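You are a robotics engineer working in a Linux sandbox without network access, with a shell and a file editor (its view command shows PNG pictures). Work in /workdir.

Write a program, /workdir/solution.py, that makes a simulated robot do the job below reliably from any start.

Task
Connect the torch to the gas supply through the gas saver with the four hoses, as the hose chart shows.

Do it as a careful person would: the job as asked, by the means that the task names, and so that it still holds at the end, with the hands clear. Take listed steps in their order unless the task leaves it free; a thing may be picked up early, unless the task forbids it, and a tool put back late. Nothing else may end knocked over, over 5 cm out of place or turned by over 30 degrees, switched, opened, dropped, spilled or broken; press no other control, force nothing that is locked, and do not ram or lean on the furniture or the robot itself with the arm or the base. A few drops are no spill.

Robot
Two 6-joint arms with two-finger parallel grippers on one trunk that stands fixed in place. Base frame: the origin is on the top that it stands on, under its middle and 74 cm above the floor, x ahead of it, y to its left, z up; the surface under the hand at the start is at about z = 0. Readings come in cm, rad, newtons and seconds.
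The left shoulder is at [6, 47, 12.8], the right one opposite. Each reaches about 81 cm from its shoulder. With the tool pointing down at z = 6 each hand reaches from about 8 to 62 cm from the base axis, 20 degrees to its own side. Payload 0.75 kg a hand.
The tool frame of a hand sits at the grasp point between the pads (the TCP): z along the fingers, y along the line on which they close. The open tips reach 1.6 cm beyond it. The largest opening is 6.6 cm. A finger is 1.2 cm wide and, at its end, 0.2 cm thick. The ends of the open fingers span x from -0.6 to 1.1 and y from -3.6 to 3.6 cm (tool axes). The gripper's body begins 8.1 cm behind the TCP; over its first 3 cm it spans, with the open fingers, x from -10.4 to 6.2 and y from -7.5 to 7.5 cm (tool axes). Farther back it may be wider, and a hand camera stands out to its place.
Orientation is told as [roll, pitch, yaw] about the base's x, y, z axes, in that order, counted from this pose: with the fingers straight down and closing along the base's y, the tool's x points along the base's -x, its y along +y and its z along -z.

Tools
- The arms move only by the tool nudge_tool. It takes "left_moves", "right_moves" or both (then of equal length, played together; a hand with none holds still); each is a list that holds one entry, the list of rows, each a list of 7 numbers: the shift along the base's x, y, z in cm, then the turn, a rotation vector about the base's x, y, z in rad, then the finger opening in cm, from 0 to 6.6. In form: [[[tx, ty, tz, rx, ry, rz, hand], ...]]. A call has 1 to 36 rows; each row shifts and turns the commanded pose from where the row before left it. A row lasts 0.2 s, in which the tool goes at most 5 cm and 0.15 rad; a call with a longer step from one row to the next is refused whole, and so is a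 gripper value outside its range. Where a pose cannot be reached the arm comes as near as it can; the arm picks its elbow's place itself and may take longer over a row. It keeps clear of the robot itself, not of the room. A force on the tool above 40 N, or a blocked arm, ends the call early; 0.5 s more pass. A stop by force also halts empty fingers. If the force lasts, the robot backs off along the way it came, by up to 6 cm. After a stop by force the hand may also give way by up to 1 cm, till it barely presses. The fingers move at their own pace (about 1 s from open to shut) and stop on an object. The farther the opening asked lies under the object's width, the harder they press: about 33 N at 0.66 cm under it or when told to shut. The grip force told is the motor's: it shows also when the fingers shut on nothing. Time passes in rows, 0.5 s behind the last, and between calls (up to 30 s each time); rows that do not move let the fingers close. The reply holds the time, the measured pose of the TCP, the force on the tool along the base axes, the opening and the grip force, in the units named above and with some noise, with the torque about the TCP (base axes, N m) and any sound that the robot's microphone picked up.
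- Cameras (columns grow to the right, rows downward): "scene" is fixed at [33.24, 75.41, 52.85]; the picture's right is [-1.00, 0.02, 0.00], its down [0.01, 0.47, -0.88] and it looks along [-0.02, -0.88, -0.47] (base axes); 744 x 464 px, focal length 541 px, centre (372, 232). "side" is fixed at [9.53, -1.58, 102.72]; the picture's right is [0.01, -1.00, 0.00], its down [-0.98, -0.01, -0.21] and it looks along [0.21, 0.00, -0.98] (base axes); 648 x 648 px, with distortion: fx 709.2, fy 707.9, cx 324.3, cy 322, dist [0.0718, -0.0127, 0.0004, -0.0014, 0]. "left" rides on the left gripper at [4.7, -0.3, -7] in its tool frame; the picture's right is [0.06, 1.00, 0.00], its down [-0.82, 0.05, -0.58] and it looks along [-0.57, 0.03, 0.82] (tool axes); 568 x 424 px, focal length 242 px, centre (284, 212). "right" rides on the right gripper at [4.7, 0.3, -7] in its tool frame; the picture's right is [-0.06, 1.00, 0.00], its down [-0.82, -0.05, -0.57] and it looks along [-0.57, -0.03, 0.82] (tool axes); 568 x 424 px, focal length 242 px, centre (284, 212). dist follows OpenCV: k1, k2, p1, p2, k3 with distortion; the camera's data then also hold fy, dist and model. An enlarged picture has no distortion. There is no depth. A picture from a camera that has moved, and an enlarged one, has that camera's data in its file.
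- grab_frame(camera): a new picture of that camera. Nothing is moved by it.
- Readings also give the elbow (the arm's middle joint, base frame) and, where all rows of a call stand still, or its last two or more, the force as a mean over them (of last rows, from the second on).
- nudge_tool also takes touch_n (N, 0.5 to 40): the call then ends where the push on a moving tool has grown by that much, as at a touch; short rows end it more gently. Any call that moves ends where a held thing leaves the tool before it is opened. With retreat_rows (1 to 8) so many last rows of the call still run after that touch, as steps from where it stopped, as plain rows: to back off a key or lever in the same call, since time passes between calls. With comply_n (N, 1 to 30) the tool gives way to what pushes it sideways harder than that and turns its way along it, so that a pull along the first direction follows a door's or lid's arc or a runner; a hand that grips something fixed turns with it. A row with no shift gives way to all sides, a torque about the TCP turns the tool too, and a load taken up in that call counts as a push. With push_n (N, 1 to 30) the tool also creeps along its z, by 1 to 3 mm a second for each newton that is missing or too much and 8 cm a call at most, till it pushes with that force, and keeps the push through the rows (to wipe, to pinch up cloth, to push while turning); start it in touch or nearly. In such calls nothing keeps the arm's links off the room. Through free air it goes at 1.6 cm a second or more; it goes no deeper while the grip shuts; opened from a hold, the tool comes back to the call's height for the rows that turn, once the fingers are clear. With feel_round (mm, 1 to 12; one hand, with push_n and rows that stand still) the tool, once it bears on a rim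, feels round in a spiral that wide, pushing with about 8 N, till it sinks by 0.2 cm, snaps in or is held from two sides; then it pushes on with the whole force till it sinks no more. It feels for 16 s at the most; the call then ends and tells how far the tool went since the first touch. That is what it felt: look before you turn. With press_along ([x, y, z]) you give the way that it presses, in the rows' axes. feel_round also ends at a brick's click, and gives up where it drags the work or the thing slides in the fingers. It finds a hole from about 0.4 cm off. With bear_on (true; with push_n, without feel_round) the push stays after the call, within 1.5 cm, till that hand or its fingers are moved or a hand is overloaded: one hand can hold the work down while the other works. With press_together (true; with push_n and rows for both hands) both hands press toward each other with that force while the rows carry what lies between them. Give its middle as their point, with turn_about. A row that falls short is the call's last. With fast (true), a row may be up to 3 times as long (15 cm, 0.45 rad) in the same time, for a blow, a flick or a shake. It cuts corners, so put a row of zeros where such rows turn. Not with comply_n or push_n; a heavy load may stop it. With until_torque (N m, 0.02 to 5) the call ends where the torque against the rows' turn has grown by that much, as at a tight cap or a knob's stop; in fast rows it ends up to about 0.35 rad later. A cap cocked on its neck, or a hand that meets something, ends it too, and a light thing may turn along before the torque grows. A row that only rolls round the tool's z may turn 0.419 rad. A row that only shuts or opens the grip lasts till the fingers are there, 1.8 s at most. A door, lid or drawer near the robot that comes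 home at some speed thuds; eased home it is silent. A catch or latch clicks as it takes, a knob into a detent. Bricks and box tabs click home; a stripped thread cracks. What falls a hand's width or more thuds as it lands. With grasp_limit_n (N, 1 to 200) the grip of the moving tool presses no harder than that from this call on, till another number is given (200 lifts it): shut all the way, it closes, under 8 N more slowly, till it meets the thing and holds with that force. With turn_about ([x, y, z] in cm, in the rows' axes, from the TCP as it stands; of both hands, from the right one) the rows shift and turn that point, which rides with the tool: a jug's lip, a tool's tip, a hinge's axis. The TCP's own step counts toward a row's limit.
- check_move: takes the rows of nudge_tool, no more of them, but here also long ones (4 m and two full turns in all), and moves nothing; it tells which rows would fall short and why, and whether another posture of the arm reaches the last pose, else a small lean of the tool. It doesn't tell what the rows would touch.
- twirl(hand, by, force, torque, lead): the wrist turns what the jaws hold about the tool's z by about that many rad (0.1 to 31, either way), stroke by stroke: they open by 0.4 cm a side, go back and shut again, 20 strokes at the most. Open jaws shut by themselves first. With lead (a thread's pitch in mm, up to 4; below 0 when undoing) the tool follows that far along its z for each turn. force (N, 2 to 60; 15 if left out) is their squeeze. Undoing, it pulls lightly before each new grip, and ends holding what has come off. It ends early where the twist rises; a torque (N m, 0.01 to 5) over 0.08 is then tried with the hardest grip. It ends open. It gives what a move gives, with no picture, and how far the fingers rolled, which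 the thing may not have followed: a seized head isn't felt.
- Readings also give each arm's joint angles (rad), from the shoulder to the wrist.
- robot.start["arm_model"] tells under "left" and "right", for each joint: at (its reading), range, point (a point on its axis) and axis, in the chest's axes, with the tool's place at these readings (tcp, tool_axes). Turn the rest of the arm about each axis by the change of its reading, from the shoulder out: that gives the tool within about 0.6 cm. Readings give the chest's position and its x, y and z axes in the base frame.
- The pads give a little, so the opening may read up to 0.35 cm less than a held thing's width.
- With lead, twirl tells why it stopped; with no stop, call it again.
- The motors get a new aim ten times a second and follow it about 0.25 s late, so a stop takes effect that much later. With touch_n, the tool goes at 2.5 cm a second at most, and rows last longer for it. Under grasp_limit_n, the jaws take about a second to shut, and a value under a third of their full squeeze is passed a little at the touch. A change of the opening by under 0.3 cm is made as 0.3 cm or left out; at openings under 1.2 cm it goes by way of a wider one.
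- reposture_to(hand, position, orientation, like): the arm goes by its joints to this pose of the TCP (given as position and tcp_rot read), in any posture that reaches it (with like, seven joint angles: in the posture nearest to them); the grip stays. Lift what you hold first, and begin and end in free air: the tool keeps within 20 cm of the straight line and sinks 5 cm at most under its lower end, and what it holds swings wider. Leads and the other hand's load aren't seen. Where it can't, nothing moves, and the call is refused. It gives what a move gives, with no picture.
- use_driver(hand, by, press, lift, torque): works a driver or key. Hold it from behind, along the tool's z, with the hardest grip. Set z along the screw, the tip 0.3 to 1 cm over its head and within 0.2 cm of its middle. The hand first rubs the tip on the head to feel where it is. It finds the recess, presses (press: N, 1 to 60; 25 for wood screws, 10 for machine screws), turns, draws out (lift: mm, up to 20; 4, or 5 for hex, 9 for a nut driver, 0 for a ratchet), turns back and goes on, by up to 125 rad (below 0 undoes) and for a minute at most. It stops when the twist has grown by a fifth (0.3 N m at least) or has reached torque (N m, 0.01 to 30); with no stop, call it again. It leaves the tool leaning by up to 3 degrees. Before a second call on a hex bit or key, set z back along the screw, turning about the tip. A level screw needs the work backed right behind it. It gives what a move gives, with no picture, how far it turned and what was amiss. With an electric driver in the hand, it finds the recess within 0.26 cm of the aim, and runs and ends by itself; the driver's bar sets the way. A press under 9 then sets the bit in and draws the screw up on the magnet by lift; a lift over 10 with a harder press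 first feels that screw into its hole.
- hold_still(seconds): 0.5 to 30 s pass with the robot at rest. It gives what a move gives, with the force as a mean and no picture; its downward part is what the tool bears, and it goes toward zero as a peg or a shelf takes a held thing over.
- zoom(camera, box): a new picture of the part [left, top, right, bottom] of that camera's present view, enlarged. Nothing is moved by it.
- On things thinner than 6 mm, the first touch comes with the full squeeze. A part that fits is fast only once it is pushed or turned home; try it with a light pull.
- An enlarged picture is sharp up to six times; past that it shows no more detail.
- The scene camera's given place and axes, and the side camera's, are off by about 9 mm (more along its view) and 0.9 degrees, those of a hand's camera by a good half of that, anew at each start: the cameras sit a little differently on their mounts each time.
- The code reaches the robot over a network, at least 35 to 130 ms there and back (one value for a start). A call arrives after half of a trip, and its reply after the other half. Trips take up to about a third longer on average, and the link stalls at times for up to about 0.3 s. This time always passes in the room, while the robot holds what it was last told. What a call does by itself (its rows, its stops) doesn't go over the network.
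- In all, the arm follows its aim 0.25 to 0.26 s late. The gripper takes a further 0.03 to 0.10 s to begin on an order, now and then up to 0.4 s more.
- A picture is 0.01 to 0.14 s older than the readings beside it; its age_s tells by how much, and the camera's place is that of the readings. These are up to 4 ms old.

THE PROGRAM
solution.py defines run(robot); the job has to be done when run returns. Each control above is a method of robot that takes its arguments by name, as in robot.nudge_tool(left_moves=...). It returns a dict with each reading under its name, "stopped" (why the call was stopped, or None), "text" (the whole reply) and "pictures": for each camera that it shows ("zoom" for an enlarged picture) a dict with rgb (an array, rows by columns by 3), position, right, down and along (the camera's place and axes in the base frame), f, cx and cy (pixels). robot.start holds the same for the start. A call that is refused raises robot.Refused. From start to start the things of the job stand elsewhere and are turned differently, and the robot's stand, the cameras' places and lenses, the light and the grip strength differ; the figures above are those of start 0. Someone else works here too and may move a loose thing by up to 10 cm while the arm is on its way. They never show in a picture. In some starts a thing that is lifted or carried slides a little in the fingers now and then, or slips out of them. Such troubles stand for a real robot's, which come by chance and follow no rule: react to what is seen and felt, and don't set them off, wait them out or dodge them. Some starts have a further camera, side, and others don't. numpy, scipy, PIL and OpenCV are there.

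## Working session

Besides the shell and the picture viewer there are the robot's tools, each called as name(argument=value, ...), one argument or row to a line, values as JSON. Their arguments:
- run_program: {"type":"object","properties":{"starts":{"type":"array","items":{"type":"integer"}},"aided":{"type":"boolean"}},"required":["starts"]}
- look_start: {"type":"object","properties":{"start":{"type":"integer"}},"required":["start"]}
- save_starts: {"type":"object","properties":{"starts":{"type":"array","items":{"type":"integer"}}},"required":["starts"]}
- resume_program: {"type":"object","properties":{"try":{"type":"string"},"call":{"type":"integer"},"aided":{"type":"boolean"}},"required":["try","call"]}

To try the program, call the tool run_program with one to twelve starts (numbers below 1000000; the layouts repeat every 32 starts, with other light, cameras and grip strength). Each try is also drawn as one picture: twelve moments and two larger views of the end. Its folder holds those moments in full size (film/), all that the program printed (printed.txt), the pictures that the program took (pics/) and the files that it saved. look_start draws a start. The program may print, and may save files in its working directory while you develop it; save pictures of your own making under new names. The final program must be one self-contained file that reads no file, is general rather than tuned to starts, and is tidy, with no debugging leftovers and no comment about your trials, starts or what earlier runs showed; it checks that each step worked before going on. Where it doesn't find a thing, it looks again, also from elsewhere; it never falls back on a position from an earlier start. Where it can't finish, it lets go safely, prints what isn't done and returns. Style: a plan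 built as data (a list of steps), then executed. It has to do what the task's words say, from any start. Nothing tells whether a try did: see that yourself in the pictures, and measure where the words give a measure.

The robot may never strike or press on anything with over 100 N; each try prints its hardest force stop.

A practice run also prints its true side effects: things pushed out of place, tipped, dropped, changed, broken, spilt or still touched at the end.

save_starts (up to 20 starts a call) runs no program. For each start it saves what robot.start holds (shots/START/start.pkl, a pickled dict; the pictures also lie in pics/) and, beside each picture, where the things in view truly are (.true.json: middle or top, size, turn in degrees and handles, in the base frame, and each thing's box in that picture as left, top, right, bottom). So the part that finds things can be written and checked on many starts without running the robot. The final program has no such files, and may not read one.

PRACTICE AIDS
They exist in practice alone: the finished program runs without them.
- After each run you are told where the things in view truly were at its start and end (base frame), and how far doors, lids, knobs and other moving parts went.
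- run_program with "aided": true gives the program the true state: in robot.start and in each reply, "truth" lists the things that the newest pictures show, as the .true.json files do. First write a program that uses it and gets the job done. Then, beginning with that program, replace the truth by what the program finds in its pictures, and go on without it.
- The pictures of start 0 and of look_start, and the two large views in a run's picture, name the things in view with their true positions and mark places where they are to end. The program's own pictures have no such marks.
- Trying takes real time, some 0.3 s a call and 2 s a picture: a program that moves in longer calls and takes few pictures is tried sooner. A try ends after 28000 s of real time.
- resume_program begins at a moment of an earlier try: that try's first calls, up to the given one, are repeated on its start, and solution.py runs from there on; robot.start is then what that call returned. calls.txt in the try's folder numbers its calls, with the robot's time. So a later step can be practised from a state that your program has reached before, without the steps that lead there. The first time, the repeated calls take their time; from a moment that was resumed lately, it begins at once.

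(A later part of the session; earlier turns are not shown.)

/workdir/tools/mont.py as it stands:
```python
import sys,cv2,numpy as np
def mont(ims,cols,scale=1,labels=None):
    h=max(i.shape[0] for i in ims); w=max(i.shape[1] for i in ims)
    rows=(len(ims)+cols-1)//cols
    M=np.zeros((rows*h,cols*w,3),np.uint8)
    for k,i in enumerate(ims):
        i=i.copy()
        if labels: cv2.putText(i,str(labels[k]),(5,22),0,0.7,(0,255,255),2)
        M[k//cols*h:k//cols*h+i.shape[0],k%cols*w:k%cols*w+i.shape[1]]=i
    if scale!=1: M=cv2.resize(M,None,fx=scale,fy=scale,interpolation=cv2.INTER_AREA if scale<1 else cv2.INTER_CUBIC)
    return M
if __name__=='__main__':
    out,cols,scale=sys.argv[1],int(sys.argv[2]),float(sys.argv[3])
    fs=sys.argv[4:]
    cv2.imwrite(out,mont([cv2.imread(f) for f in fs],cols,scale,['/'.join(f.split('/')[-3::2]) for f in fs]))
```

```bash
cd /workdir && cat prog/4_bench.py prog/6_plan.py
```

```text
# ---------------------------------------------------------------- what is on the bench

@dataclass(eq=False)
class Socket:
    port: str
    colour: str
    poses: dict = field(default_factory=dict)
    state: str = 'empty'
    attempts: int = 0
    missed_at: np.ndarray = None

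    def __str__(self):
        return f'the {self.colour} socket of the {self.port}'

    def pose(self, hand=None):
        """Its pose as that hand measured it, else as the other did."""
        return self.poses.get(hand, next(iter(self.poses.values())))

    def plug_at(self, depth, hand=None):
        return self.pose(hand) @ Pose((depth - TIP_END) * X)

    def roll_for(self, hand):
        """The least roll about the socket's axis that leaves a hand room to push; past 0.5 it has none."""
        pushing = self.plug_at(HOME_DEPTH + 1.5, hand)
        rolls = -hand.side * np.arange(7) / 10
        return next((roll for roll in rolls if hand.room(pinching(pushing, TILT, roll)) > 3.3), rolls[-1])

    def hands(self):
        """The hands that can work here with ease, the better one first."""
        ranked = sorted(self.poses, key=lambda hand: abs(self.roll_for(hand)))
        return ranked[:1] + [hand for hand in ranked[1:] if abs(self.roll_for(hand)) < 0.35]


@dataclass(eq=False)
class End:
    """One end of a hose: its plug, the socket that holds it, and the hose's path and seams from here on."""
    colour: str
    pose: Pose
    socket: Socket = None
    path: np.ndarray = None
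    seams: np.ndarray = None
    other: 'End' = None
    hidden: bool = False

    def outline(self):
        """Points along the plug and the hose, each with the radius that the tapering fingers must keep from it."""
        plug = np.c_[self.pose.out(grid(np.arange(-2, 4), 0, 0)), [FERRULE_R, HEX_R, HEX_R, HEX_R, HEX_R, HOSE_R]]
        return np.r_[plug, np.c_[self.path, HOSE_R + 0.35 * np.maximum(self.path[:, 2] - 1, 0)]]

    def dips(self, other):
        """The places on this hose's path where it passes under another hose."""
        near = norm(self.path[:, None, :2] - other.path[:, :2]) < 1.2
        return np.flatnonzero(near.any(1) & (self.seams > 0.15 + 1.3 * (near * other.seams).max(1)))

    def wraps(self, other, socket):
        """Whether this plug, on its way to a socket, would pass over a hose that lies upon its own."""
        way = np.linspace(self.path[0], socket.plug_at(-2).out(FERRULE_END * X), 30)
        return self.dips(other).size > 0 and distances(other.outline(), way).min() < 1


def held_up(view, path, ends):
    """A path that was traced on the table, at about the height at which the sockets at its ends hold the hose."""
    along = HOSE_STEP * np.arange(len(path))[:, None]
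    share = sum(np.exp(-(length / 16) ** 2) for length, end in zip((along, along[::-1]), ends) if end.socket)
    return view.at_height(path, HOSE_R + (SOCKET_HEIGHT - HOSE_R) * np.minimum(share, 1))


def side_gap(spot, outline):
    """How far to either side of a spot the table is free for the fingers."""
    x, y, _ = spot.local(outline[:, :3]).T
    return np.min(np.hypot(1.5 * np.maximum(np.abs(x + 0.2) - 0.9, 0), y) - outline[:, 3], initial=9.0)


class Bench:
    def __init__(self, hands):
        self.hands, self.ends, self.checked, self.tugged = hands, [], set(), np.zeros((0, 3))
        self.sockets = {(port, colour): Socket(port, colour) for port in PORTS for colour in COLOURS}

    def partner(self, socket):
        link = next(link for link in CHART if socket.port in link)
        return self.sockets[link[1 - link.index(socket.port)], socket.colour]

    def face_line(self, points):
        """How far ahead the row of sockets stands at the points' y."""
        x, y, _ = np.transpose([socket.pose().p for socket in self.sockets.values()])
        return np.interp(points[..., 1], np.sort(y), x[np.argsort(y)])

    def in_the_way(self, pose):
        """Whether the fingers would meet the row of sockets, or the body of the hand the supply."""
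        tips, body = pose.out(grid(-0.4, [-2, 2], 1.0)), pose.out(grid([-10.8, 7], [-3, 0, 3], -9.8))
        ahead, aside, _ = (body - np.mean([self.sockets['supply', colour].pose().p for colour in COLOURS], 0)).T
        at_supply = (np.abs(aside) < 8.5) & (ahead > 1.0) & (body[:, 2] < SUPPLY_HEIGHT + 0.5)
        return (tips[:, 0] > self.face_line(tips) - 0.6).any() or at_supply.any()

    def find_sockets(self, hand):
        """Picks out the row from afar, measures each socket from close by, and so learns how askew the hand is."""
        row, far_view, far_reading = self.row_from_afar(hand)
        hand.wall, seen = max(hand.wall, hand.side * row[0][1].p[1] + WALL_BEYOND_ROW - 3), []
        for socket, pose in row:
            near = self.measure_socket(hand, socket.colour, pose) if hand.side * pose.p[1] > -10 else None
            if near:
                seen.append((socket, pose, hand.reading, hand.pose.inverse() @ near))
            elif hand.side * pose.p[1] > -4:
                raise Setback(f'{socket} could not be measured')

        def misses(askew):
            eye = far_reading @ Pose(R=turn(askew)) @ hand.lens
            return np.ravel([unit(eye.local(reading.out(turn(askew) @ near.p))) - unit(far_view.eye.local(far.p))
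                             for _, far, reading, near in seen] + [0.1 * askew])

        hand.askew = Pose(R=turn(least_squares(misses, np.zeros(3)).x))
        for socket, _, reading, near in seen:
            pose = reading @ hand.askew @ near
            socket.poses[hand] = Pose(pose.p, swing(X, pose.axis))
            note(hand.name, socket, show(socket.poses[hand]))
        note('askew', np.degrees(turn_of(hand.askew.R)))
        hand.wall = max(hand.wall, hand.side * row[0][0].pose(hand).p[1] + WALL_BEYOND_ROW)
        hand.park()
        self.reconcile()

    def reconcile(self):
        """Makes the two hands agree on the places of the sockets that both have measured."""
        left, right = self.hands
        shared = [socket.poses for socket in self.sockets.values() if len(socket.poses) == 2]
        gaps = [poses[left].p - poses[right].p for poses in shared]
        for hand in self.hands if gaps else ():
            step = -hand.side * np.mean(gaps, 0) * [0.5, 0.5, 0]
            hand.correct(step)
            for socket in self.sockets.values():
                if hand in socket.poses:
                    socket.poses[hand] = socket.poses[hand].shifted(step)

    def row_from_afar(self, hand):
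        """The sockets that a hand sees, named by counting pairs from its own end of the row."""
        stands = ((0.46, 0, 52), (0.46, 0.3, 52), (0.62, 0.15, 48), (0.36, 0.15, 52), (0.5, -0.25, 52))
        for tilt, inward, height in stands:
            hand.travel(hand.lookout(tilt, height=height, inward=inward), hand.OPEN)
            view = hand.look()
            pairs = sorted(search_pairs(view), key=lambda pair: -hand.side * pair['red'].p[1])[:3]
            if len(pairs) < 3:
                continue
            outer, near, far = middles = np.array([(pair['red'].p + pair['blue'].p) / 2 for pair in pairs])
            if np.ptp(middles[:, 0]) < 7 and norm(outer - near) > norm(near - far):
                row = [(self.sockets[port, colour], pair[colour])
                       for port, pair in zip(PORTS[::hand.side], pairs) for colour in COLOURS]
                return sorted(row, key=lambda item: -hand.side * item[1].p[1]), view, hand.reading
        raise Setback(f'the {hand.name} camera does not show the row of sockets')

    @staticmethod
    def measure_socket(hand, colour, pose):
        """Comes nearer to a socket in two steps and gives its pose, or None."""
        model = partial(socket_edges, colour=colour)
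        for back, up, reach in ((12, 8, 5.0), (6.5, 2.5, 2.5)):
            places = [pinching(pose.shifted([-back * share, 0, up]), tilt, -roll * hand.side)
                      for share in (1, 0.8, 0.65) for tilt in (0.4, 0.3, 0.2) for roll in np.arange(6) / 10]
            place = max(places, key=lambda goal: min(hand.room(goal), 2))
            if hand.room(place) < 0:
                return None
            hand.go(place)
            view = hand.look(pose.p, 2 * reach + 5)
            fits = [fit(view, slide(view, hit, model, 0.5, 1.2), model, (8, 5, 3, 3), (1, 1, 1, 100, 20, 20))
                    for _, hit in search_sockets(view, colour, pose.p, (reach + 1, reach), 0.12)[:4]]
            pose, met = max(fits, key=lambda result: result[1], default=(pose, 0))
            note('   socket hits', [round(f[1], 2) for f in fits], show(pose))
            if met < 0.4:
                return None
            pose = Pose(view.at_height(pose.p, SOCKET_HEIGHT) if reach > 3 else pose.p)
        view = hand.look(pose.p, 5)
        pose, met = fit(view, slide(view, pose, model, 0.4, 1.2), model, (10, 8, 5, 3, 3), (0, 0, 0, 100, 5, 5))
        note('   socket fit', met)
        return pose if met > 0.55 else None

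    def survey(self):
        """Finds the plugs and the hoses; looks again from elsewhere while one is missing."""
        def in_sight(ends):
            return sum(1 - end.hidden / 2 for end in ends)

        self.ends = []
        for lean, out, height in ((0.0, 14, 52), (0.05, 22, 50), (0.1, 14, 44)):
            ends = []
            ways = [way for hand in self.hands for way in self.trace(hand, lean, out, height)]
            for _, a, b, path, breaks in sorted(ways, key=lambda way: way[0]):
                alike = [end for end in ends if end.colour == a.colour]
                taken = any(norm(end.pose.p - new.pose.p) < 2.5 for end in alike for new in (a, b))
                shared = max(((distances(path, end.path) < 1.5).mean() for end in alike), default=0)
                if len(alike) < 4 and not taken and shared < (0.45 if b.hidden else 0.8):
                    a.path, a.seams, a.other, b.path, b.seams, b.other = path, breaks, b, path[::-1], breaks[::-1], a
                    ends += [a, b]
                    note('   hose', a.colour, round(_, 1), *[e.socket.port if e.socket else np.r_[e.pose.p[:2], np.degrees(e.pose.heading)].round() for e in (a, b)], 'hidden' * b.hidden)
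            self.ends = max(ends, self.ends, key=in_sight)
            if in_sight(ends) == len(self.sockets):
                return
        if not self.ends:
            raise Setback('no hose is seen')

    def trace(self, hand, lean, out, height):
        """The ways from plug to plug along the hoses that a hand's camera shows, as (cost, end, end, path, seams)."""
        views = []
        for tilt in (0.0, 0.22, 0.44):
            hand.travel(hand.lookout(tilt + lean, out, height), hand.OPEN)
            views.append(hand.look())
        hand.park()
        for colour in COLOURS:
            ends = self.plugs_in(views, hand, colour)
            ferrules = [end.pose @ Pose(FERRULE_END * X) for end in ends]
            targets = [Pose(views[1].at_height(at.p, PLUG_HEIGHT), at.R) @ Pose(-FERRULE_END * X) for at in ferrules]
            for end, target in zip(ends, targets):
                for cost, path, j in follow_hose(views, colour, target, targets):
                    if j is None:
                        ferrule = heading_along(path[-1] * [1, 1, 0] + PLUG_HEIGHT * Z, path[-1] - path[-4])
                        far = End(colour, ferrule @ Pose(-FERRULE_END * X), hidden=True)
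                    else:
                        far, cost = ends[j], cost - 0.05 * hand.side * path[:, 1].mean()
                    if far is not end and (far.socket or far.hidden or not end.socket):
                        yield cost, end, far, held_up(views[1], path, (end, far)), seams(views, colour, path)

    def plugs_in(self, views, hand, colour):
        ends = [End(colour, socket.plug_at(HOME_DEPTH, hand), socket) for socket in self.sockets.values()
                if socket.colour == colour and socket.state != 'empty']
        middle, headings = np.array([36, 0, PLUG_HEIGHT]), np.arange(24) * np.pi / 12
        hits = [(score, pose, view) for view in views
                for score, pose in search(view, plug_likeness, colour, middle, (28, 58), headings, 0.33, 0.5 * Z)]
        for _, pose, view in sorted(hits, key=lambda hit: -hit[0]):
            known = any(norm(pose.p - view.at_height(end.pose.p, PLUG_HEIGHT)) < 2.2 for end in ends)
            if not known and pose.p[0] < self.face_line(pose.p) + 8:
                ends.append(End(colour, pose))
        return ends

    def end_for(self, socket):
        """The loose end that belongs in a socket, or None."""
        partner = self.partner(socket)
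        loose = [end for end in self.ends if end.colour == socket.colour and not end.socket]
        if partner.state != 'empty':
            return next((end for end in loose if end.other.socket is partner), None)
        free = [end for end in loose if not end.other.socket and end.pose.p[1] > end.other.pose.p[1]]
        links = [link for link in CHART if all(self.sockets[port, socket.colour].state == 'empty' for port in link)]
        if len(free) != len(links):
            return None
        free.sort(key=lambda end: -end.pose.p[1] - end.other.pose.p[1])
        end = free[next(k for k, link in enumerate(links) if socket.port in link)]
        return end if socket.pose().p[1] > partner.pose().p[1] else end.other

    def serves(self, end, port):
        """Whether a hose is, or is to be, plugged into a port."""
        socket = self.sockets[port, end.colour]
        due = self.end_for(socket) if socket.state == 'empty' else None
        return any(own.socket is socket or own is due for own in (end, end.other))

    def others(self, end):
        return [other for other in self.ends if other not in (end, end.other)]

    def snag(self, end, socket):
        """By how many points of its path a plug must be drawn back, lest its hose hook round the other link's."""
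        hooks = [other for other in self.others(end)
                 if not self.serves(other, socket.port) and (end.wraps(other, socket) or other.dips(end).size)]
        return max((k + 9 for other in hooks for k in end.dips(other) if k < len(end.path) - 24), default=0)

    def joined(self, socket):
        return any(end.socket is socket and end.other.socket is self.partner(socket) for end in self.ends)

    def crowding(self, end, spot, needed, above=0.0):
        """By how much other hoses and the plugs in the sockets are too near to a spot on this hose."""
        hoses = [other.outline() for other in self.others(end)]
        plugs = [np.c_[socket.pose().out(grid(-np.arange(10), 0, 0)), np.linspace(2.7, 1.3, 10)]
                 for socket in self.sockets.values() if socket.state != 'empty']
        outline = np.concatenate([np.zeros((0, 4)), *hoses, *plugs])
        return max(0, needed - side_gap(spot, outline[outline[:, 2] > above]))

    def hold_for(self, plug, socket):
        """The hand and the tilt that serve to take a plug and to put it into a socket, or None."""
        choices = []
        for hand, tilt in itertools.product(socket.hands(), TILT + np.array([0, -0.06, 0.06, -0.12, 0.12])):
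            grasp = pinching(plug, tilt)
            if abs(plug.heading) < 1.4 and hand.room(grasp) > 0 and not self.in_the_way(grasp):
                ease = min(hand.room(grasp), 2.5) - 9 * abs(tilt - TILT) - 4 * abs(socket.roll_for(hand))
                choices.append((ease, hand, tilt))
        return max(choices, key=lambda choice: choice[0])[1:] if choices else None

    def course(self, socket):
        """About where the hose will run from a socket to its partner."""
        a, b = (end.plug_at(HOME_DEPTH).out(FERRULE_END * X) for end in (socket, self.partner(socket)))
        depth, angle = HOSE_LENGTH[socket.colour] / 2 - 0.28 * norm(a - b), np.linspace(0, np.pi, 30)[:, None]
        loop = (a + b) / 2 + np.cos(angle) * (a - b) / 2 - depth * np.abs(np.sin(angle)) ** 0.8 * X
        return np.r_[[a + 2.5 * X], loop]

    def burden(self, socket):
        """How ill it suits to serve this socket next: its plug is hard to get at, or its hose would hinder others."""
        if socket.state != 'empty':
            return socket.attempts - 5
        end = self.end_for(socket)
        if end is None:
            return socket.attempts + 20

        def under(plug, course):
            return np.clip((5 - distances(plug.pose.out(grid([0, 2.5], 0, 0)), course).min()) / 2.5, 0, 1)

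        loose = [plug for plug in self.others(end) if not plug.socket]
        covers = sum(under(plug, self.course(socket)[:None if end.other.socket else 11]) for plug in loose)
        uncovers = sum(under(end, self.course(other)[:17]) for other in self.sockets.values()
                       if other.state == 'empty' and other not in (socket, self.partner(socket)))
        buried = any(distances(end.path[[k]], plug.path[:24])[0] < 1.5
                     for plug in loose for k in end.dips(plug) if k < 20)
        wraps = any(end.wraps(plug, socket) for plug in loose)
        tangles = max(2 * buried, 3.2 * wraps, 9 * bool(self.snag(end, socket)))
        out_of_reach = self.hold_for(end.pose, socket) is None
        awkward = 2 * min(self.crowding(end, end.pose, 1.9), 1) + end.hidden + out_of_reach / 2
        return socket.attempts + 3 * covers - uncovers + tangles + awkward


# ---------------------------------------------------------------- the plan

@dataclass
class Step:
    """Steps of one stage may come in any order, the least burden first. A step is due whenever it is not done."""
    stage: int
    aim: str
    action: Callable
    done: Callable
    burden: Callable = lambda: 0
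    tries: int = 4
    vital: bool = False


def fetch_and_insert(bench, socket):
    """Gives the hand that has pushed the plug in."""
    end, partner = bench.end_for(socket), bench.partner(socket)
    if end is None:
        if partner.state != 'empty':
            inspect(partner.hands()[0], partner)
        raise Setback(f'the {socket.colour} hose is not seen')
    snag = bench.snag(end, socket) if socket.attempts < 5 else 0
    hand, tilt = not end.hidden and not snag and bench.hold_for(end.pose, socket) or (None, None)
    note('>>>', socket, hand and hand.name, tilt, hand and socket.roll_for(hand), 'snag', snag, [round(float(bench.burden(s)), 1) for s in bench.sockets.values()])
    held = hand and take_plug(bench, hand, end, tilt, socket)
    if held is None:
        if hand:
            hand.park()
        pull_clear(bench, end, socket, snag)
        raise Setback('its plug had to be drawn clear first')
    work = Insertion(hand, held, socket)
    work.enter()
    work.push_home()
    return hand


def plug_in(bench, socket):
    try:
        hand = fetch_and_insert(bench, socket) if socket.state == 'empty' else socket.hands()[0]
        plug = inspect(hand, socket)
        if socket.state != 'home':
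            push_again(hand, socket, plug)
            inspect(hand, socket)
        if socket.state != 'home':
            raise Setback('the plug has not latched')
        hand.park()
    finally:
        socket.attempts += 1
        bench.ends, bench.checked = [], set()


def check(bench, socket):
    hand = socket.hands()[0]
    for other in bench.hands:
        if other is not hand:
            other.park()
    inspect(hand, socket)
    if socket.state != 'home':
        raise Setback('the plug has come loose')
    bench.checked.add(socket)


def make_plan(bench):
    plan = [Step(0, f'calibrate the {hand.name} camera', hand.learn_camera,
                 lambda hand=hand: hand.calibrated, vital=True)
            for hand in bench.hands]
    plan += [Step(1, f'find the sockets before the {hand.name} hand', partial(bench.find_sockets, hand),
                  lambda hand=hand: any(hand in socket.poses for socket in bench.sockets.values()), vital=True)
             for hand in bench.hands]
    plan += [Step(2, 'find the hoses', bench.survey, lambda: bool(bench.ends), vital=True)]
    plan += [Step(3, f'plug a hose into {socket}', partial(plug_in, bench, socket),
                  lambda socket=socket: socket.state == 'home', partial(bench.burden, socket), tries=PLUG_TRIES)
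             for socket in bench.sockets.values()]
    plan += [Step(4, f'check the plug in {socket}', partial(check, bench, socket),
                  lambda socket=socket: socket in bench.checked or socket.state != 'home')
             for socket in bench.sockets.values()]
    return plan


def clear_hands(robot, hands):
    for hand in hands:
        try:
            hand.let_go()
        except (Setback, robot.Refused) as why:
            print(f'The {hand.name} hand is not at its rest: {why}.')


def run(robot):
    bench = Bench([Hand(robot, name) for name in ('left', 'right')])
    plan = make_plan(bench)
    while not any(step.vital and not step.tries for step in plan):
        due = [step for step in plan if step.tries and not step.done()]
        if not due:
            break
        step = min((step for step in due if step.stage == due[0].stage), key=lambda step: step.burden())
        try:
            step.action()
        except (Setback, ValueError, robot.Refused) as why:
            print(f'Could not yet {step.aim}: {why}.')
            note('SETBACK', step.aim, why)
            step.tries -= 1
            clear_hands(robot, bench.hands)
    clear_hands(robot, bench.hands)
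    left = [step.aim for step in plan if not step.done()]
    left += [f'see a hose run from {socket} to {bench.partner(socket)}' for socket in bench.sockets.values()
             if socket.port in (link[0] for link in CHART) and not bench.joined(socket)]
    print('Not done: ' + '; '.join(left) + '.' if left else 'The four hoses are connected and all plugs are latched.')
```

```bash
cd /workdir && for r in 17000 28808 29800 30792 31784; do echo "== $r"; cat runs/031_start$r/printed.txt | head -30; done
```

```text
== 17000
Could not yet plug a hose into the blue socket of the supply: its plug had to be drawn clear first.
Could not yet plug a hose into the red socket of the gas saver IN: the red plug is not where it was seen.
Could not yet plug a hose into the red socket of the gas saver IN: the left hand did not get to its place.
Could not yet plug a hose into the red socket of the gas saver IN: its plug had to be drawn clear first.
Could not yet plug a hose into the red socket of the gas saver IN: the left hand did not get to its place.
Could not yet plug a hose into the red socket of the gas saver IN: the red plug is not where it was seen.
Could not yet plug a hose into the red socket of the gas saver IN: the left hand did not get to its place.
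Could not yet plug a hose into the red socket of the gas saver IN: the red hose is not clear to see.
Could not yet plug a hose into the red socket of the gas saver IN: the red hose is not clear to see.
The four hoses are connected and all plugs are latched.
== 28808
Could not yet plug a hose into the blue socket of the supply: its plug had to be drawn clear first.
Could not yet plug a hose into the red socket of the gas saver IN: the red plug is not where it was seen.
Could not yet plug a hose into the red socket of the gas saver IN: its plug had to be drawn clear first.
Could not yet plug a hose into the red socket of the gas saver IN: its plug had to be drawn clear first.
Could not yet plug a hose into the red socket of the gas saver IN: the left hand did not get to its place.
Could not yet plug a hose into the red socket of the gas saver IN: the red hose is not clear to see.
The four hoses are connected and all plugs are latched.
== 29800
Could not yet plug a hose into the blue socket of the supply: its plug had to be drawn clear first.
Could not yet plug a hose into the red socket of the gas saver IN: the red plug is not where it was seen.
Could not yet plug a hose into the red socket of the gas saver IN: its plug had to be drawn clear first.
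Could not yet plug a hose into the red socket of the gas saver IN: the red hose is not seen.
Could not yet plug a hose into the red socket of the gas saver IN: the red hose is not clear to see.
Could not yet plug a hose into the red socket of the gas saver IN: its plug had to be drawn clear first.
The four hoses are connected and all plugs are latched.
== 30792
Could not yet plug a hose into the blue socket of the supply: its plug had to be drawn clear first.
Could not yet plug a hose into the red socket of the gas saver IN: the red plug is not where it was seen.
Could not yet plug a hose into the red socket of the gas saver IN: the left hand did not get to its place.
Could not yet plug a hose into the red socket of the gas saver IN: the left hand did not get to its place.
Could not yet plug a hose into the red socket of the gas saver IN: its plug had to be drawn clear first.
Could not yet plug a hose into the red socket of the gas saver IN: its plug had to be drawn clear first.
The four hoses are connected and all plugs are latched.
== 31784
Could not yet plug a hose into the blue socket of the supply: its plug had to be drawn clear first.
Could not yet plug a hose into the red socket of the gas saver IN: the red plug is not where it was seen.
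Could not yet plug a hose into the red socket of the gas saver IN: its plug had to be drawn clear first.
Could not yet plug a hose into the red socket of the gas saver IN: its plug had to be drawn clear first.
The four hoses are connected and all plugs are latched.
```

```bash
cd /workdir && grep -n -E "SETBACK|>>>|tug |hover|hemmed|hose grip|tugged" runs/031_start17000/notes.txt | cut -c1-220 | head -70
```

```text
57:[96] >>> the red socket of the gas saver OUT right 0.3 0.0 snag 0 [-0.9, 3.2, 2.0, 0.0, -0.9, 4.8, 0.0, 0.0]
58:[98]    hover [39.36 -9.03  0.95] [ 0.4  0.4 -9.8] 1.0 moved [0.17 0.16 0.08]
59:[98]    hemmed False False False -0.01 11.83
98:[148] >>> the red socket of the supply left 0.3 0.0 snag 0 [-0.9, 3.3, 2.0, 0.0, -4.0, 0.0, 0.0, 0.0]
99:[150]    hover [29.77 24.74  0.82] [ 0.3 -0.6 14.9] 0.98 moved [-0.12  0.   -0.05]
100:[150]    hemmed False False False 0.01 12.59
136:[198] >>> the blue socket of the gas saver OUT right 0.3 0.0 snag 0 [-4.0, 0.5, 2.0, 2.0, -4.0, 0.0, 0.0, 0.0]
137:[200]    hover [31.85 -8.39  0.98] [ 0.2  0.2 11.5] 0.99 moved [-0.02 -0.16  0.11]
138:[200]    hemmed False False False -0.0 9.43
174:[248] >>> the red socket of the torch right 0.3 0.0 snag 0 [-4.0, 0.5, 2.0, 2.0, -4.0, -4.0, 0.0, 0.0]
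175:[250]    hover [ 37.03 -24.07   0.95] [4.8 0.3 2.1] 0.98 moved [ 0.01 -0.07  0.08]
176:[250]    hemmed False False False -0.0 18.57
214:[299] >>> the blue socket of the torch right 0.3 0.0 snag 0 [-4.0, 0.5, 2.0, 2.0, -4.0, -4.0, -4.0, 0.0]
215:[301]    hover [ 37.03 -33.42   0.89] [ 0.1 -0.  -0.6] 0.98 moved [-0.04 -0.16  0.02]
216:[301]    hemmed False False False 0.0 21.09
255:[351] >>> the blue socket of the supply None None None snag 0 [-4.0, 0.5, 2.0, 2.0, -4.0, -4.0, -4.0, -4.0]
256:[351]    tug left 3 [36.17 33.89  0.4 ] [  0.   0. -30.] 0.3 0.75 [-3.9  -2.25  0.  ] -1.05
260:[357]    hose grip 0.59 [0.44 0.14 1.18]
261:[359]    tugged [-3.86 -2.04 -0.24] [-1.6  2.  -1.5]
262:[361] SETBACK plug a hose into the blue socket of the supply its plug had to be drawn clear first
267:[377] >>> the blue socket of the supply left 0.3 0.0 snag 0 [-4.0, 1.0, 3.6, 2.0, -4.0, -4.0, -4.0, -4.0]
268:[379]    hover [35.24 28.11  0.86] [ -3.2   0.5 -42.3] 1.0 moved [-0.48 -0.83 -0.01]
269:[379]    hemmed False False False 0.01 19.98
316:[436] >>> the blue socket of the gas saver IN left 0.3 0.0 snag 0 [-4.0, -3.0, 2.1, 2.0, -4.0, -4.0, -4.0, -4.0]
317:[438]    hover [34.17  4.55  0.95] [ -0.1   5.5 -41. ] 0.98 moved [-0.36 -0.2   0.08]
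318:[438]    hemmed False False False -0.09 12.64
355:[487] >>> the red socket of the gas saver IN left 0.3 0.0 snag 0 [-4.0, -3.0, 2.0, -4.0, -4.0, -4.0, -4.0, -4.0]
356:[489] SETBACK plug a hose into the red socket of the gas saver IN the red plug is not where it was seen
361:[505] >>> the red socket of the gas saver IN left 0.3 0.0 snag 0 [-4.0, -3.0, 3.0, -4.0, -4.0, -4.0, -4.0, -4.0]
362:[509]    tug left 6 [26.84  9.55  0.59] [  0.    0.  -56.4] 0.3 0.79 [6.06 3.5  0.  ] 5.23
365:[512] SETBACK plug a hose into the red socket of the gas saver IN the left hand did not get to its place
370:[528] >>> the red socket of the gas saver IN left 0.3 0.0 snag 0 [-4.0, -3.0, 4.0, -4.0, -4.0, -4.0, -4.0, -4.0]
371:[530]    hover [30.69  3.61  0.78] [ -1.5   0.6 -47. ] 0.73 moved [-0.51  0.01 -0.09]
372:[530]    hemmed False True True 0.0 10.05
373:[532]    tug left 25 [27.61 20.16  2.31] [ 0.   0.  56.5] 0.3 0 [2.25 3.9  0.  ] 5.0
376:[538]    hose grip 0.49 [ 0.23 -0.09  0.42]
377:[540]    tugged [1.46 3.99 0.01] [ 0.3 -3.8 -0.6]
378:[542] SETBACK plug a hose into the red socket of the gas saver IN its plug had to be drawn clear first
383:[558] >>> the red socket of the gas saver IN left 0.3 0.0 snag 0 [-4.0, -3.0, 5.0, -4.0, -4.0, -4.0, -4.0, -4.0]
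384:[562]    tug left 6 [25.25 12.1   0.59] [  0.    0.  -60.3] 0.3 0.79 [4.5 0.  0. ] 5.12
387:[565] SETBACK plug a hose into the red socket of the gas saver IN the left hand did not get to its place
392:[581] >>> the red socket of the gas saver IN left 0.3 0.0 snag 0 [-4.0, -3.0, 6.0, -4.0, -4.0, -4.0, -4.0, -4.0]
393:[583] SETBACK plug a hose into the red socket of the gas saver IN the red plug is not where it was seen
398:[599] >>> the red socket of the gas saver IN left 0.3 0.0 snag 0 [-4.0, -3.0, 7.0, -4.0, -4.0, -4.0, -4.0, -4.0]
399:[603]    tug left 6 [25.47 11.17  0.59] [  0.    0.  -58.6] 0.3 1.05 [-2.25  3.9   0.  ] 7.99
402:[606] SETBACK plug a hose into the red socket of the gas saver IN the left hand did not get to its place
407:[622] >>> the red socket of the gas saver IN left 0.3 0.0 snag 0 [-4.0, -3.0, 8.0, -4.0, -4.0, -4.0, -4.0, -4.0]
408:[624]    hover [28.39  4.39  0.84] [ -2.2   1.3 -55.8] 0.77 moved [-0.28 -0.27 -0.03]
409:[624]    hemmed False True True -0.0 8.7
410:[626]    tug left 2 [26.52  7.57  0.54] [  0.    0.  -60.2] 0.3 0.97 [8.66 5.   0.  ] 3.56
413:[630] SETBACK plug a hose into the red socket of the gas saver IN the red hose is not clear to see
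418:[646] >>> the red socket of the gas saver IN left 0.3 0.0 snag 0 [-4.0, -3.0, 9.0, -4.0, -4.0, -4.0, -4.0, -4.0]
419:[648]    hover [28.1   4.05  0.81] [ -2.2   1.1 -58.9] 0.92 moved [-0.31 -0.33 -0.06]
420:[648]    hemmed False True True 0.0 8.58
421:[650]    tug left 2 [26.23  7.24  0.54] [  0.    0.  -60.3] 0.3 0 [-3.9  -2.25  0.  ] 6.61
424:[654] SETBACK plug a hose into the red socket of the gas saver IN the red hose is not clear to see
429:[670] >>> the red socket of the gas saver IN left 0.3 0.0 snag 0 [-4.0, -3.0, 10.0, -4.0, -4.0, -4.0, -4.0, -4.0]
430:[672]    hover [28.1   4.05  0.83] [ -2.2   1.  -58.8] 0.93 moved [-0.52 -0.27 -0.04]
431:[672]    hemmed False True True 0.0 8.57
```

```bash
cd /workdir && cat prog/9_debug.py; cat tools/at.py; head -c 600 runs/031_start17000/calls.txt
```

```text
import pickle, time
LOG = []
np.set_printoptions(precision=2, suppress=True, linewidth=250)


def show(P):
    return f"{np.round(P.p, 2)} {np.round(np.degrees(turn_of(P.R)), 1)}"


NOTES = open('notes.txt', 'w', buffering=1)
CALLS = [0]


def note(*a):
    print(f'[{CALLS[0]}]', *[round(float(x), 2) if isinstance(x, (float, np.floating)) else x for x in a], file=NOTES)


def trace_call(hand, rows, options, reply):
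    extra = [l[:170] for l in reply['text'].split('\n') if 'out of reach' in l or not l.startswith(('left', 'right', 'chest', 'time', 'stops so'))]
    if extra:
        note('      *', reply['time_s'], extra)
    LOG.append((CALLS[0], hand.name, hand.aim.p, hand.aim.R, {k: v for k, v in reply.items() if k not in ('pictures', 'truth', 'text')}))


class Counting:
    def __init__(self, robot):
        self.robot, self.start, self.Refused = robot, robot.start, robot.Refused

    def __getattr__(self, name):
        def call(**kw):
            CALLS[0] += 1
            return getattr(self.robot, name)(**kw)
        return call


real_run = run


def run(robot):
    t = time.time()
    try:
        real_run(Counting(robot))
    finally:
        note('real time', time.time() - t, 'cpu', time.process_time())
        pickle.dump(LOG, open('log.pkl', 'wb'))
"""at.py RUN.START call[,call...] [cols scale]: pictures taken at or last before these calls"""
import cv2,glob,sys,json
sys.path.insert(0,'/workdir/tools')
from mont import mont
r,s=sys.argv[1].split('.'); d=f'/workdir/runs/{int(r):03d}_start{s}'
calls=[l.split() for l in open(d+'/calls.txt')]
fs=[f for f in glob.glob(d+'/pics/*.png') if '/000_' not in f]; fs.sort(key=lambda f:int(f.split('/')[-1].split('_')[0]))
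pc=[int(c[0]) for c in calls if c[3] in('zoom','grab_frame')]
assert len(pc)==len(fs),(len(pc),len(fs))
sel=[]
for k in sys.argv[2].split(','):
    if '-' in k: a,b=map(int,k.split('-')); sel+=[i for i,c in enumerate(pc) if a<=c<=b]
    else: sel.append(max(i for i,c in enumerate(pc) if c<=int(k)))
cols=int(sys.argv[3]) if len(sys.argv)>3 else 3; sc=float(sys.argv[4]) if len(sys.argv)>4 else 0.7
cv2.imwrite('/workdir/v/a.jpg',mont([cv2.resize(cv2.imread(fs[i]),(568,424)) for i in sel],cols,sc,[str(pc[i]) for i in sel]))
print([(pc[i],fs[i].split('/')[-1]) for i in sel])
1 2.2 s nudge_tool
2 2.2 s grab_frame
3 4.0 s nudge_tool
4 4.0 s grab_frame
5 5.8 s nudge_tool
6 5.8 s grab_frame
7 8.5 s nudge_tool
8 10.6 s nudge_tool
9 10.7 s grab_frame
10 12.5 s nudge_tool
11 12.5 s grab_frame
12 14.3 s nudge_tool
13 14.4 s grab_frame
14 16.9 s nudge_tool
15 19.1 s nudge_tool
16 19.2 s grab_frame
17 22.0 s nudge_tool
18 22.0 s zoom
19 23.4 s nudge_tool
20 23.5 s zoom
21 23.6 s zoom
22 25.2 s nudge_tool
23 25.4 s zoom
24 26.8 s nudge_tool
25 26.9 s zoom
26 27.0 s zoom
27 29.0 s nudge_tool
28 29.0 s zoom
29 30.4 s nudge_tool
30 30.5 s zoom
31 30.6 s zoom
32 32.2 s nudge_too
```

```bash
cd /workdir && sed -n 360,366p runs/031_start17000/notes.txt | cut -c1-400; sed -n 384,388p runs/031_start17000/notes.txt | cut -c1-400;  sed -n 410,414p runs/031_start17000/notes.txt | cut -c1-400; sed -n 430,480p runs/031_start17000/notes.txt | cut -c1-250; python tools/at.py 31.17000 489,509,511,530,564,605,624,628,630 3 0.8
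```

```text
[505]    hose red 7.9 [ 31.   5. -45.] supply 
[505] >>> the red socket of the gas saver IN left 0.3 0.0 snag 0 [-4.0, -3.0, 3.0, -4.0, -4.0, -4.0, -4.0, -4.0]
[509]    tug left 6 [26.84  9.55  0.59] [  0.    0.  -56.4] 0.3 0.79 [6.06 3.5  0.  ] 5.23
[511]    hose fit [26.87  7.81 -2.6 ] [  0.1   0.1 -52.4] 0.79
[512]       * 728.4 ["stopped in row 5 (left hand): the force on the tool changed by as much as was asked; the commanded pose now lies on the row's line, as far along as the tool got"]
[512] SETBACK plug a hose into the red socket of the gas saver IN the left hand did not get to its place
[528]    hose red 2.3 [ 31.   4. -45.] supply 
[562]    tug left 6 [25.25 12.1   0.59] [  0.    0.  -60.3] 0.3 0.79 [4.5 0.  0. ] 5.12
[564]    hose fit [25.51  8.93 -2.97] [ -0.   -0.  -55.4] 0.86
[565]       * 820.6 ["stopped in row 5 (left hand): the force on the tool changed by as much as was asked; the commanded pose now lies on the row's line, as far along as the tool got"]
[565] SETBACK plug a hose into the red socket of the gas saver IN the left hand did not get to its place
[581]    hose red 2.2 torch gas saver OUT 
[626]    tug left 2 [26.52  7.57  0.54] [  0.    0.  -60.2] 0.3 0.97 [8.66 5.   0.  ] 3.56
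[628]    hose fit [28.17  4.69 -1.64] [ -0.1  -0.3 -53.7] 0.86
[630]    hose fit [27.68  5.86  0.04] [  0.    0.1 -53. ] 0.14
[630] SETBACK plug a hose into the red socket of the gas saver IN the red hose is not clear to see
[646]    hose red 2.0 [ 28.   4. -60.] supply 
[672]    hover [28.1   4.05  0.83] [ -2.2   1.  -58.8] 0.93 moved [-0.52 -0.27 -0.04]
[672]    hemmed False True True 0.0 8.57
[674]    down [28.37  4.24  0.75] [ -2.    1.  -58.7] 0.98 [1.24 0.32 3.94]
[676]    down [28.43  4.27  0.72] [ -2.1   1.  -58.6] 0.98 [1.29 0.24 2.53]
[679]    at [ 0.49 -0.    0.94] [ 2.1 -4.4  7.4]
[685]       socket [43.38  9.44  4.46] [ 0.  -0.3  1.3] 0.9
[685]    see tip [-3.35  0.44  0.17] ang [-0.4 -0.3] met 0.85 held [0.45 0.01 0.9 ] tilt 0.3 o 1.85 F [0. 0. 2.]
[687]       socket [43.35  9.44  4.47] [ 0.  -0.3  1.4] 0.91
[687]    see tip [-2.38  0.2  -0.48] ang [-0.3 -0.2] met 0.77 held [0.48 0.01 0.87] tilt 0.31 o 1.85 F [-2.7  3.4 -1.6]
[689]       socket [43.37  9.42  4.43] [ 0.  -0.3  1.4] 0.91
[689]    see tip [-2.08 -0.02  0.03] ang [0.2 0.3] met 0.9 held [0.45 0.01 0.9 ] tilt 0.31 o 1.85 F [-0.7  2.  -0.2]
[690]       up [-0.38  0.03 -0.05]
[691]       socket [43.32  9.37  4.44] [ 0.  -0.3  1.4] 0.87
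[691]    see tip [-0.36  0.08 -0.07] ang [ 0.3 -0.1] met 0.77 held [0.45 0.01 0.9 ] tilt 0.3 o 1.85 F [-3.3  3.5 -0.2]
[692]       up [-0.37 -0.06  0.01]
[693]       up [-0.32  0.05  0.01]
[694]       socket [43.33  9.37  4.46] [ 0.  -0.3  1.4] 0.88
[694]    see tip [-0.36  0.06  0.02] ang [ 0.2 -0.1] met 0.76 held [0.45 0.01 0.9 ] tilt 0.3 o 1.85 F [-3.5  3.8 -0.3]
[695]       * 1028.8 ['the left tool went since the first touch: [0.68, 0.0, -0.09]', 'stopped in row 3 (left hand): it sank and bears again, or is held from two sides; the commanded pose is now the measured one']
[696]       socket [43.31  9.34  4.43] [ 0.  -0.3  1.4] 0.75
[696]    see tip [ 0.87 -0.01 -0.03] ang [0.5 0.9] met 0.75 held [0.46 0.   0.89] tilt 0.28 o 1.85 F [-1.7  1.1 -0.9]
[697]       press 2 tip [ 0.86 -0.06 -0.02] ang [-0.2  0.3] F [-5.64  5.29 -0.56] o 1.85 False
[698]       socket [43.28  9.31  4.43] [ 0.  -0.3  1.4] 0.71
[698]    see tip [ 0.88 -0.   -0.04] ang [-0.2  0.1] met 0.75 held [0.47 0.01 0.89] tilt 0.27 o 1.85 F [-5.64  5.29 -0.56]
[699]       press 6 tip [ 0.89 -0.06 -0.02] ang [-0.3  0.1] F [-8.75  3.1  -2.07] o 1.85 False
[700]       press 10 tip [ 0.93 -0.07 -0.03] ang [-0.3  0.1] F [-12.58   3.13  -1.06] o 1.85 False
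[701]       socket [43.29  9.25  4.42] [ 0.  -0.3  1.4] 0.7
[701]    see tip [ 0.92 -0.01 -0.03] ang [-0.2  0.1] met 0.73 held [0.47 0.01 0.89] tilt 0.27 o 1.85 F [-12.58   3.13  -1.06]
[702]       press 14 tip [ 1.03 -0.01 -0.02] ang [-0.3  0.3] F [-17.18   5.36  -1.21] o 1.85 False
[703]       * 1039.5 ['heard: snap']
[703]       press 18 tip [ 1.53 -0.04 -0.01] ang [-0.3  0.6] F [-18.71   1.24  -1.33] o 1.85 True
[704]       press 0 tip [ 1.52  0.06 -0.02] ang [ 0.1 -0.1] F [ 4.18 -6.35  3.29] o 1.85 True
[704] RESULT the red socket of the gas saver IN True [ 1.52  0.06 -0.02]
[708]    inspect the red socket of the gas saver IN 0.75 [ 0.2  -0.02  0.01]
[708]       socket [43.34  9.31  4.4 ] [ 0.  -0.3  1.4] 0.95
[708]    DEPTH 1.39 [-0.01  0.03  0.  ] [-0.02  0.03  0.02]
[724]    hose blue 2.2 torch gas saver OUT 
[724]    hose red 2.6 torch gas saver OUT 
[724]    hose red 2.8 supply gas saver IN 
[724]    hose blue 3.6 gas saver IN supply 
[726]    inspect the red socket of the supply 0.79 [0.2  0.03 0.04]
[726]       socket [43.31 23.66  4.33] [-0.   0.3  1.3] 0.93
[726]    DEPTH 1.4 [ 0.    0.01 -0.  ] [-0.06  0.01  0.05]
[729]    inspect the blue socket of the supply 0.79 [0.22 0.07 0.05]
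[729]       socket [43.26 29.58  4.32] [-0.   0.1  1.4] 0.95
[729]    DEPTH 1.42 [0.02 0.01 0.  ] [-0.02  0.01  0.04]
[732]    inspect the red socket of the gas saver IN 0.75 [0.23 0.09 0.05]
[732]       socket [43.37  9.32  4.4 ] [ 0.  -0.3  1.4] 0.93
[732]    DEPTH 1.39 [-0.01  0.03  0.  ] [-0.04  0.03  0.03]
[735]    inspect the blue socket of the gas saver IN 0.76 [ 0.26  0.08 -0.1 ]
[735]       socket [43.39  3.35  4.41] [ 0.  -0.3  1.3] 0.98
[(489, '538_zoom.png'), (507, '556_zoom.png'), (511, '561_zoom.png'), (530, '580_zoom.png'), (564, '616_zoom.png'), (605, '658_zoom.png'), (624, '678_zoom.png'), (628, '682_zoom.png'), (630, '684_zoom.png')]
```

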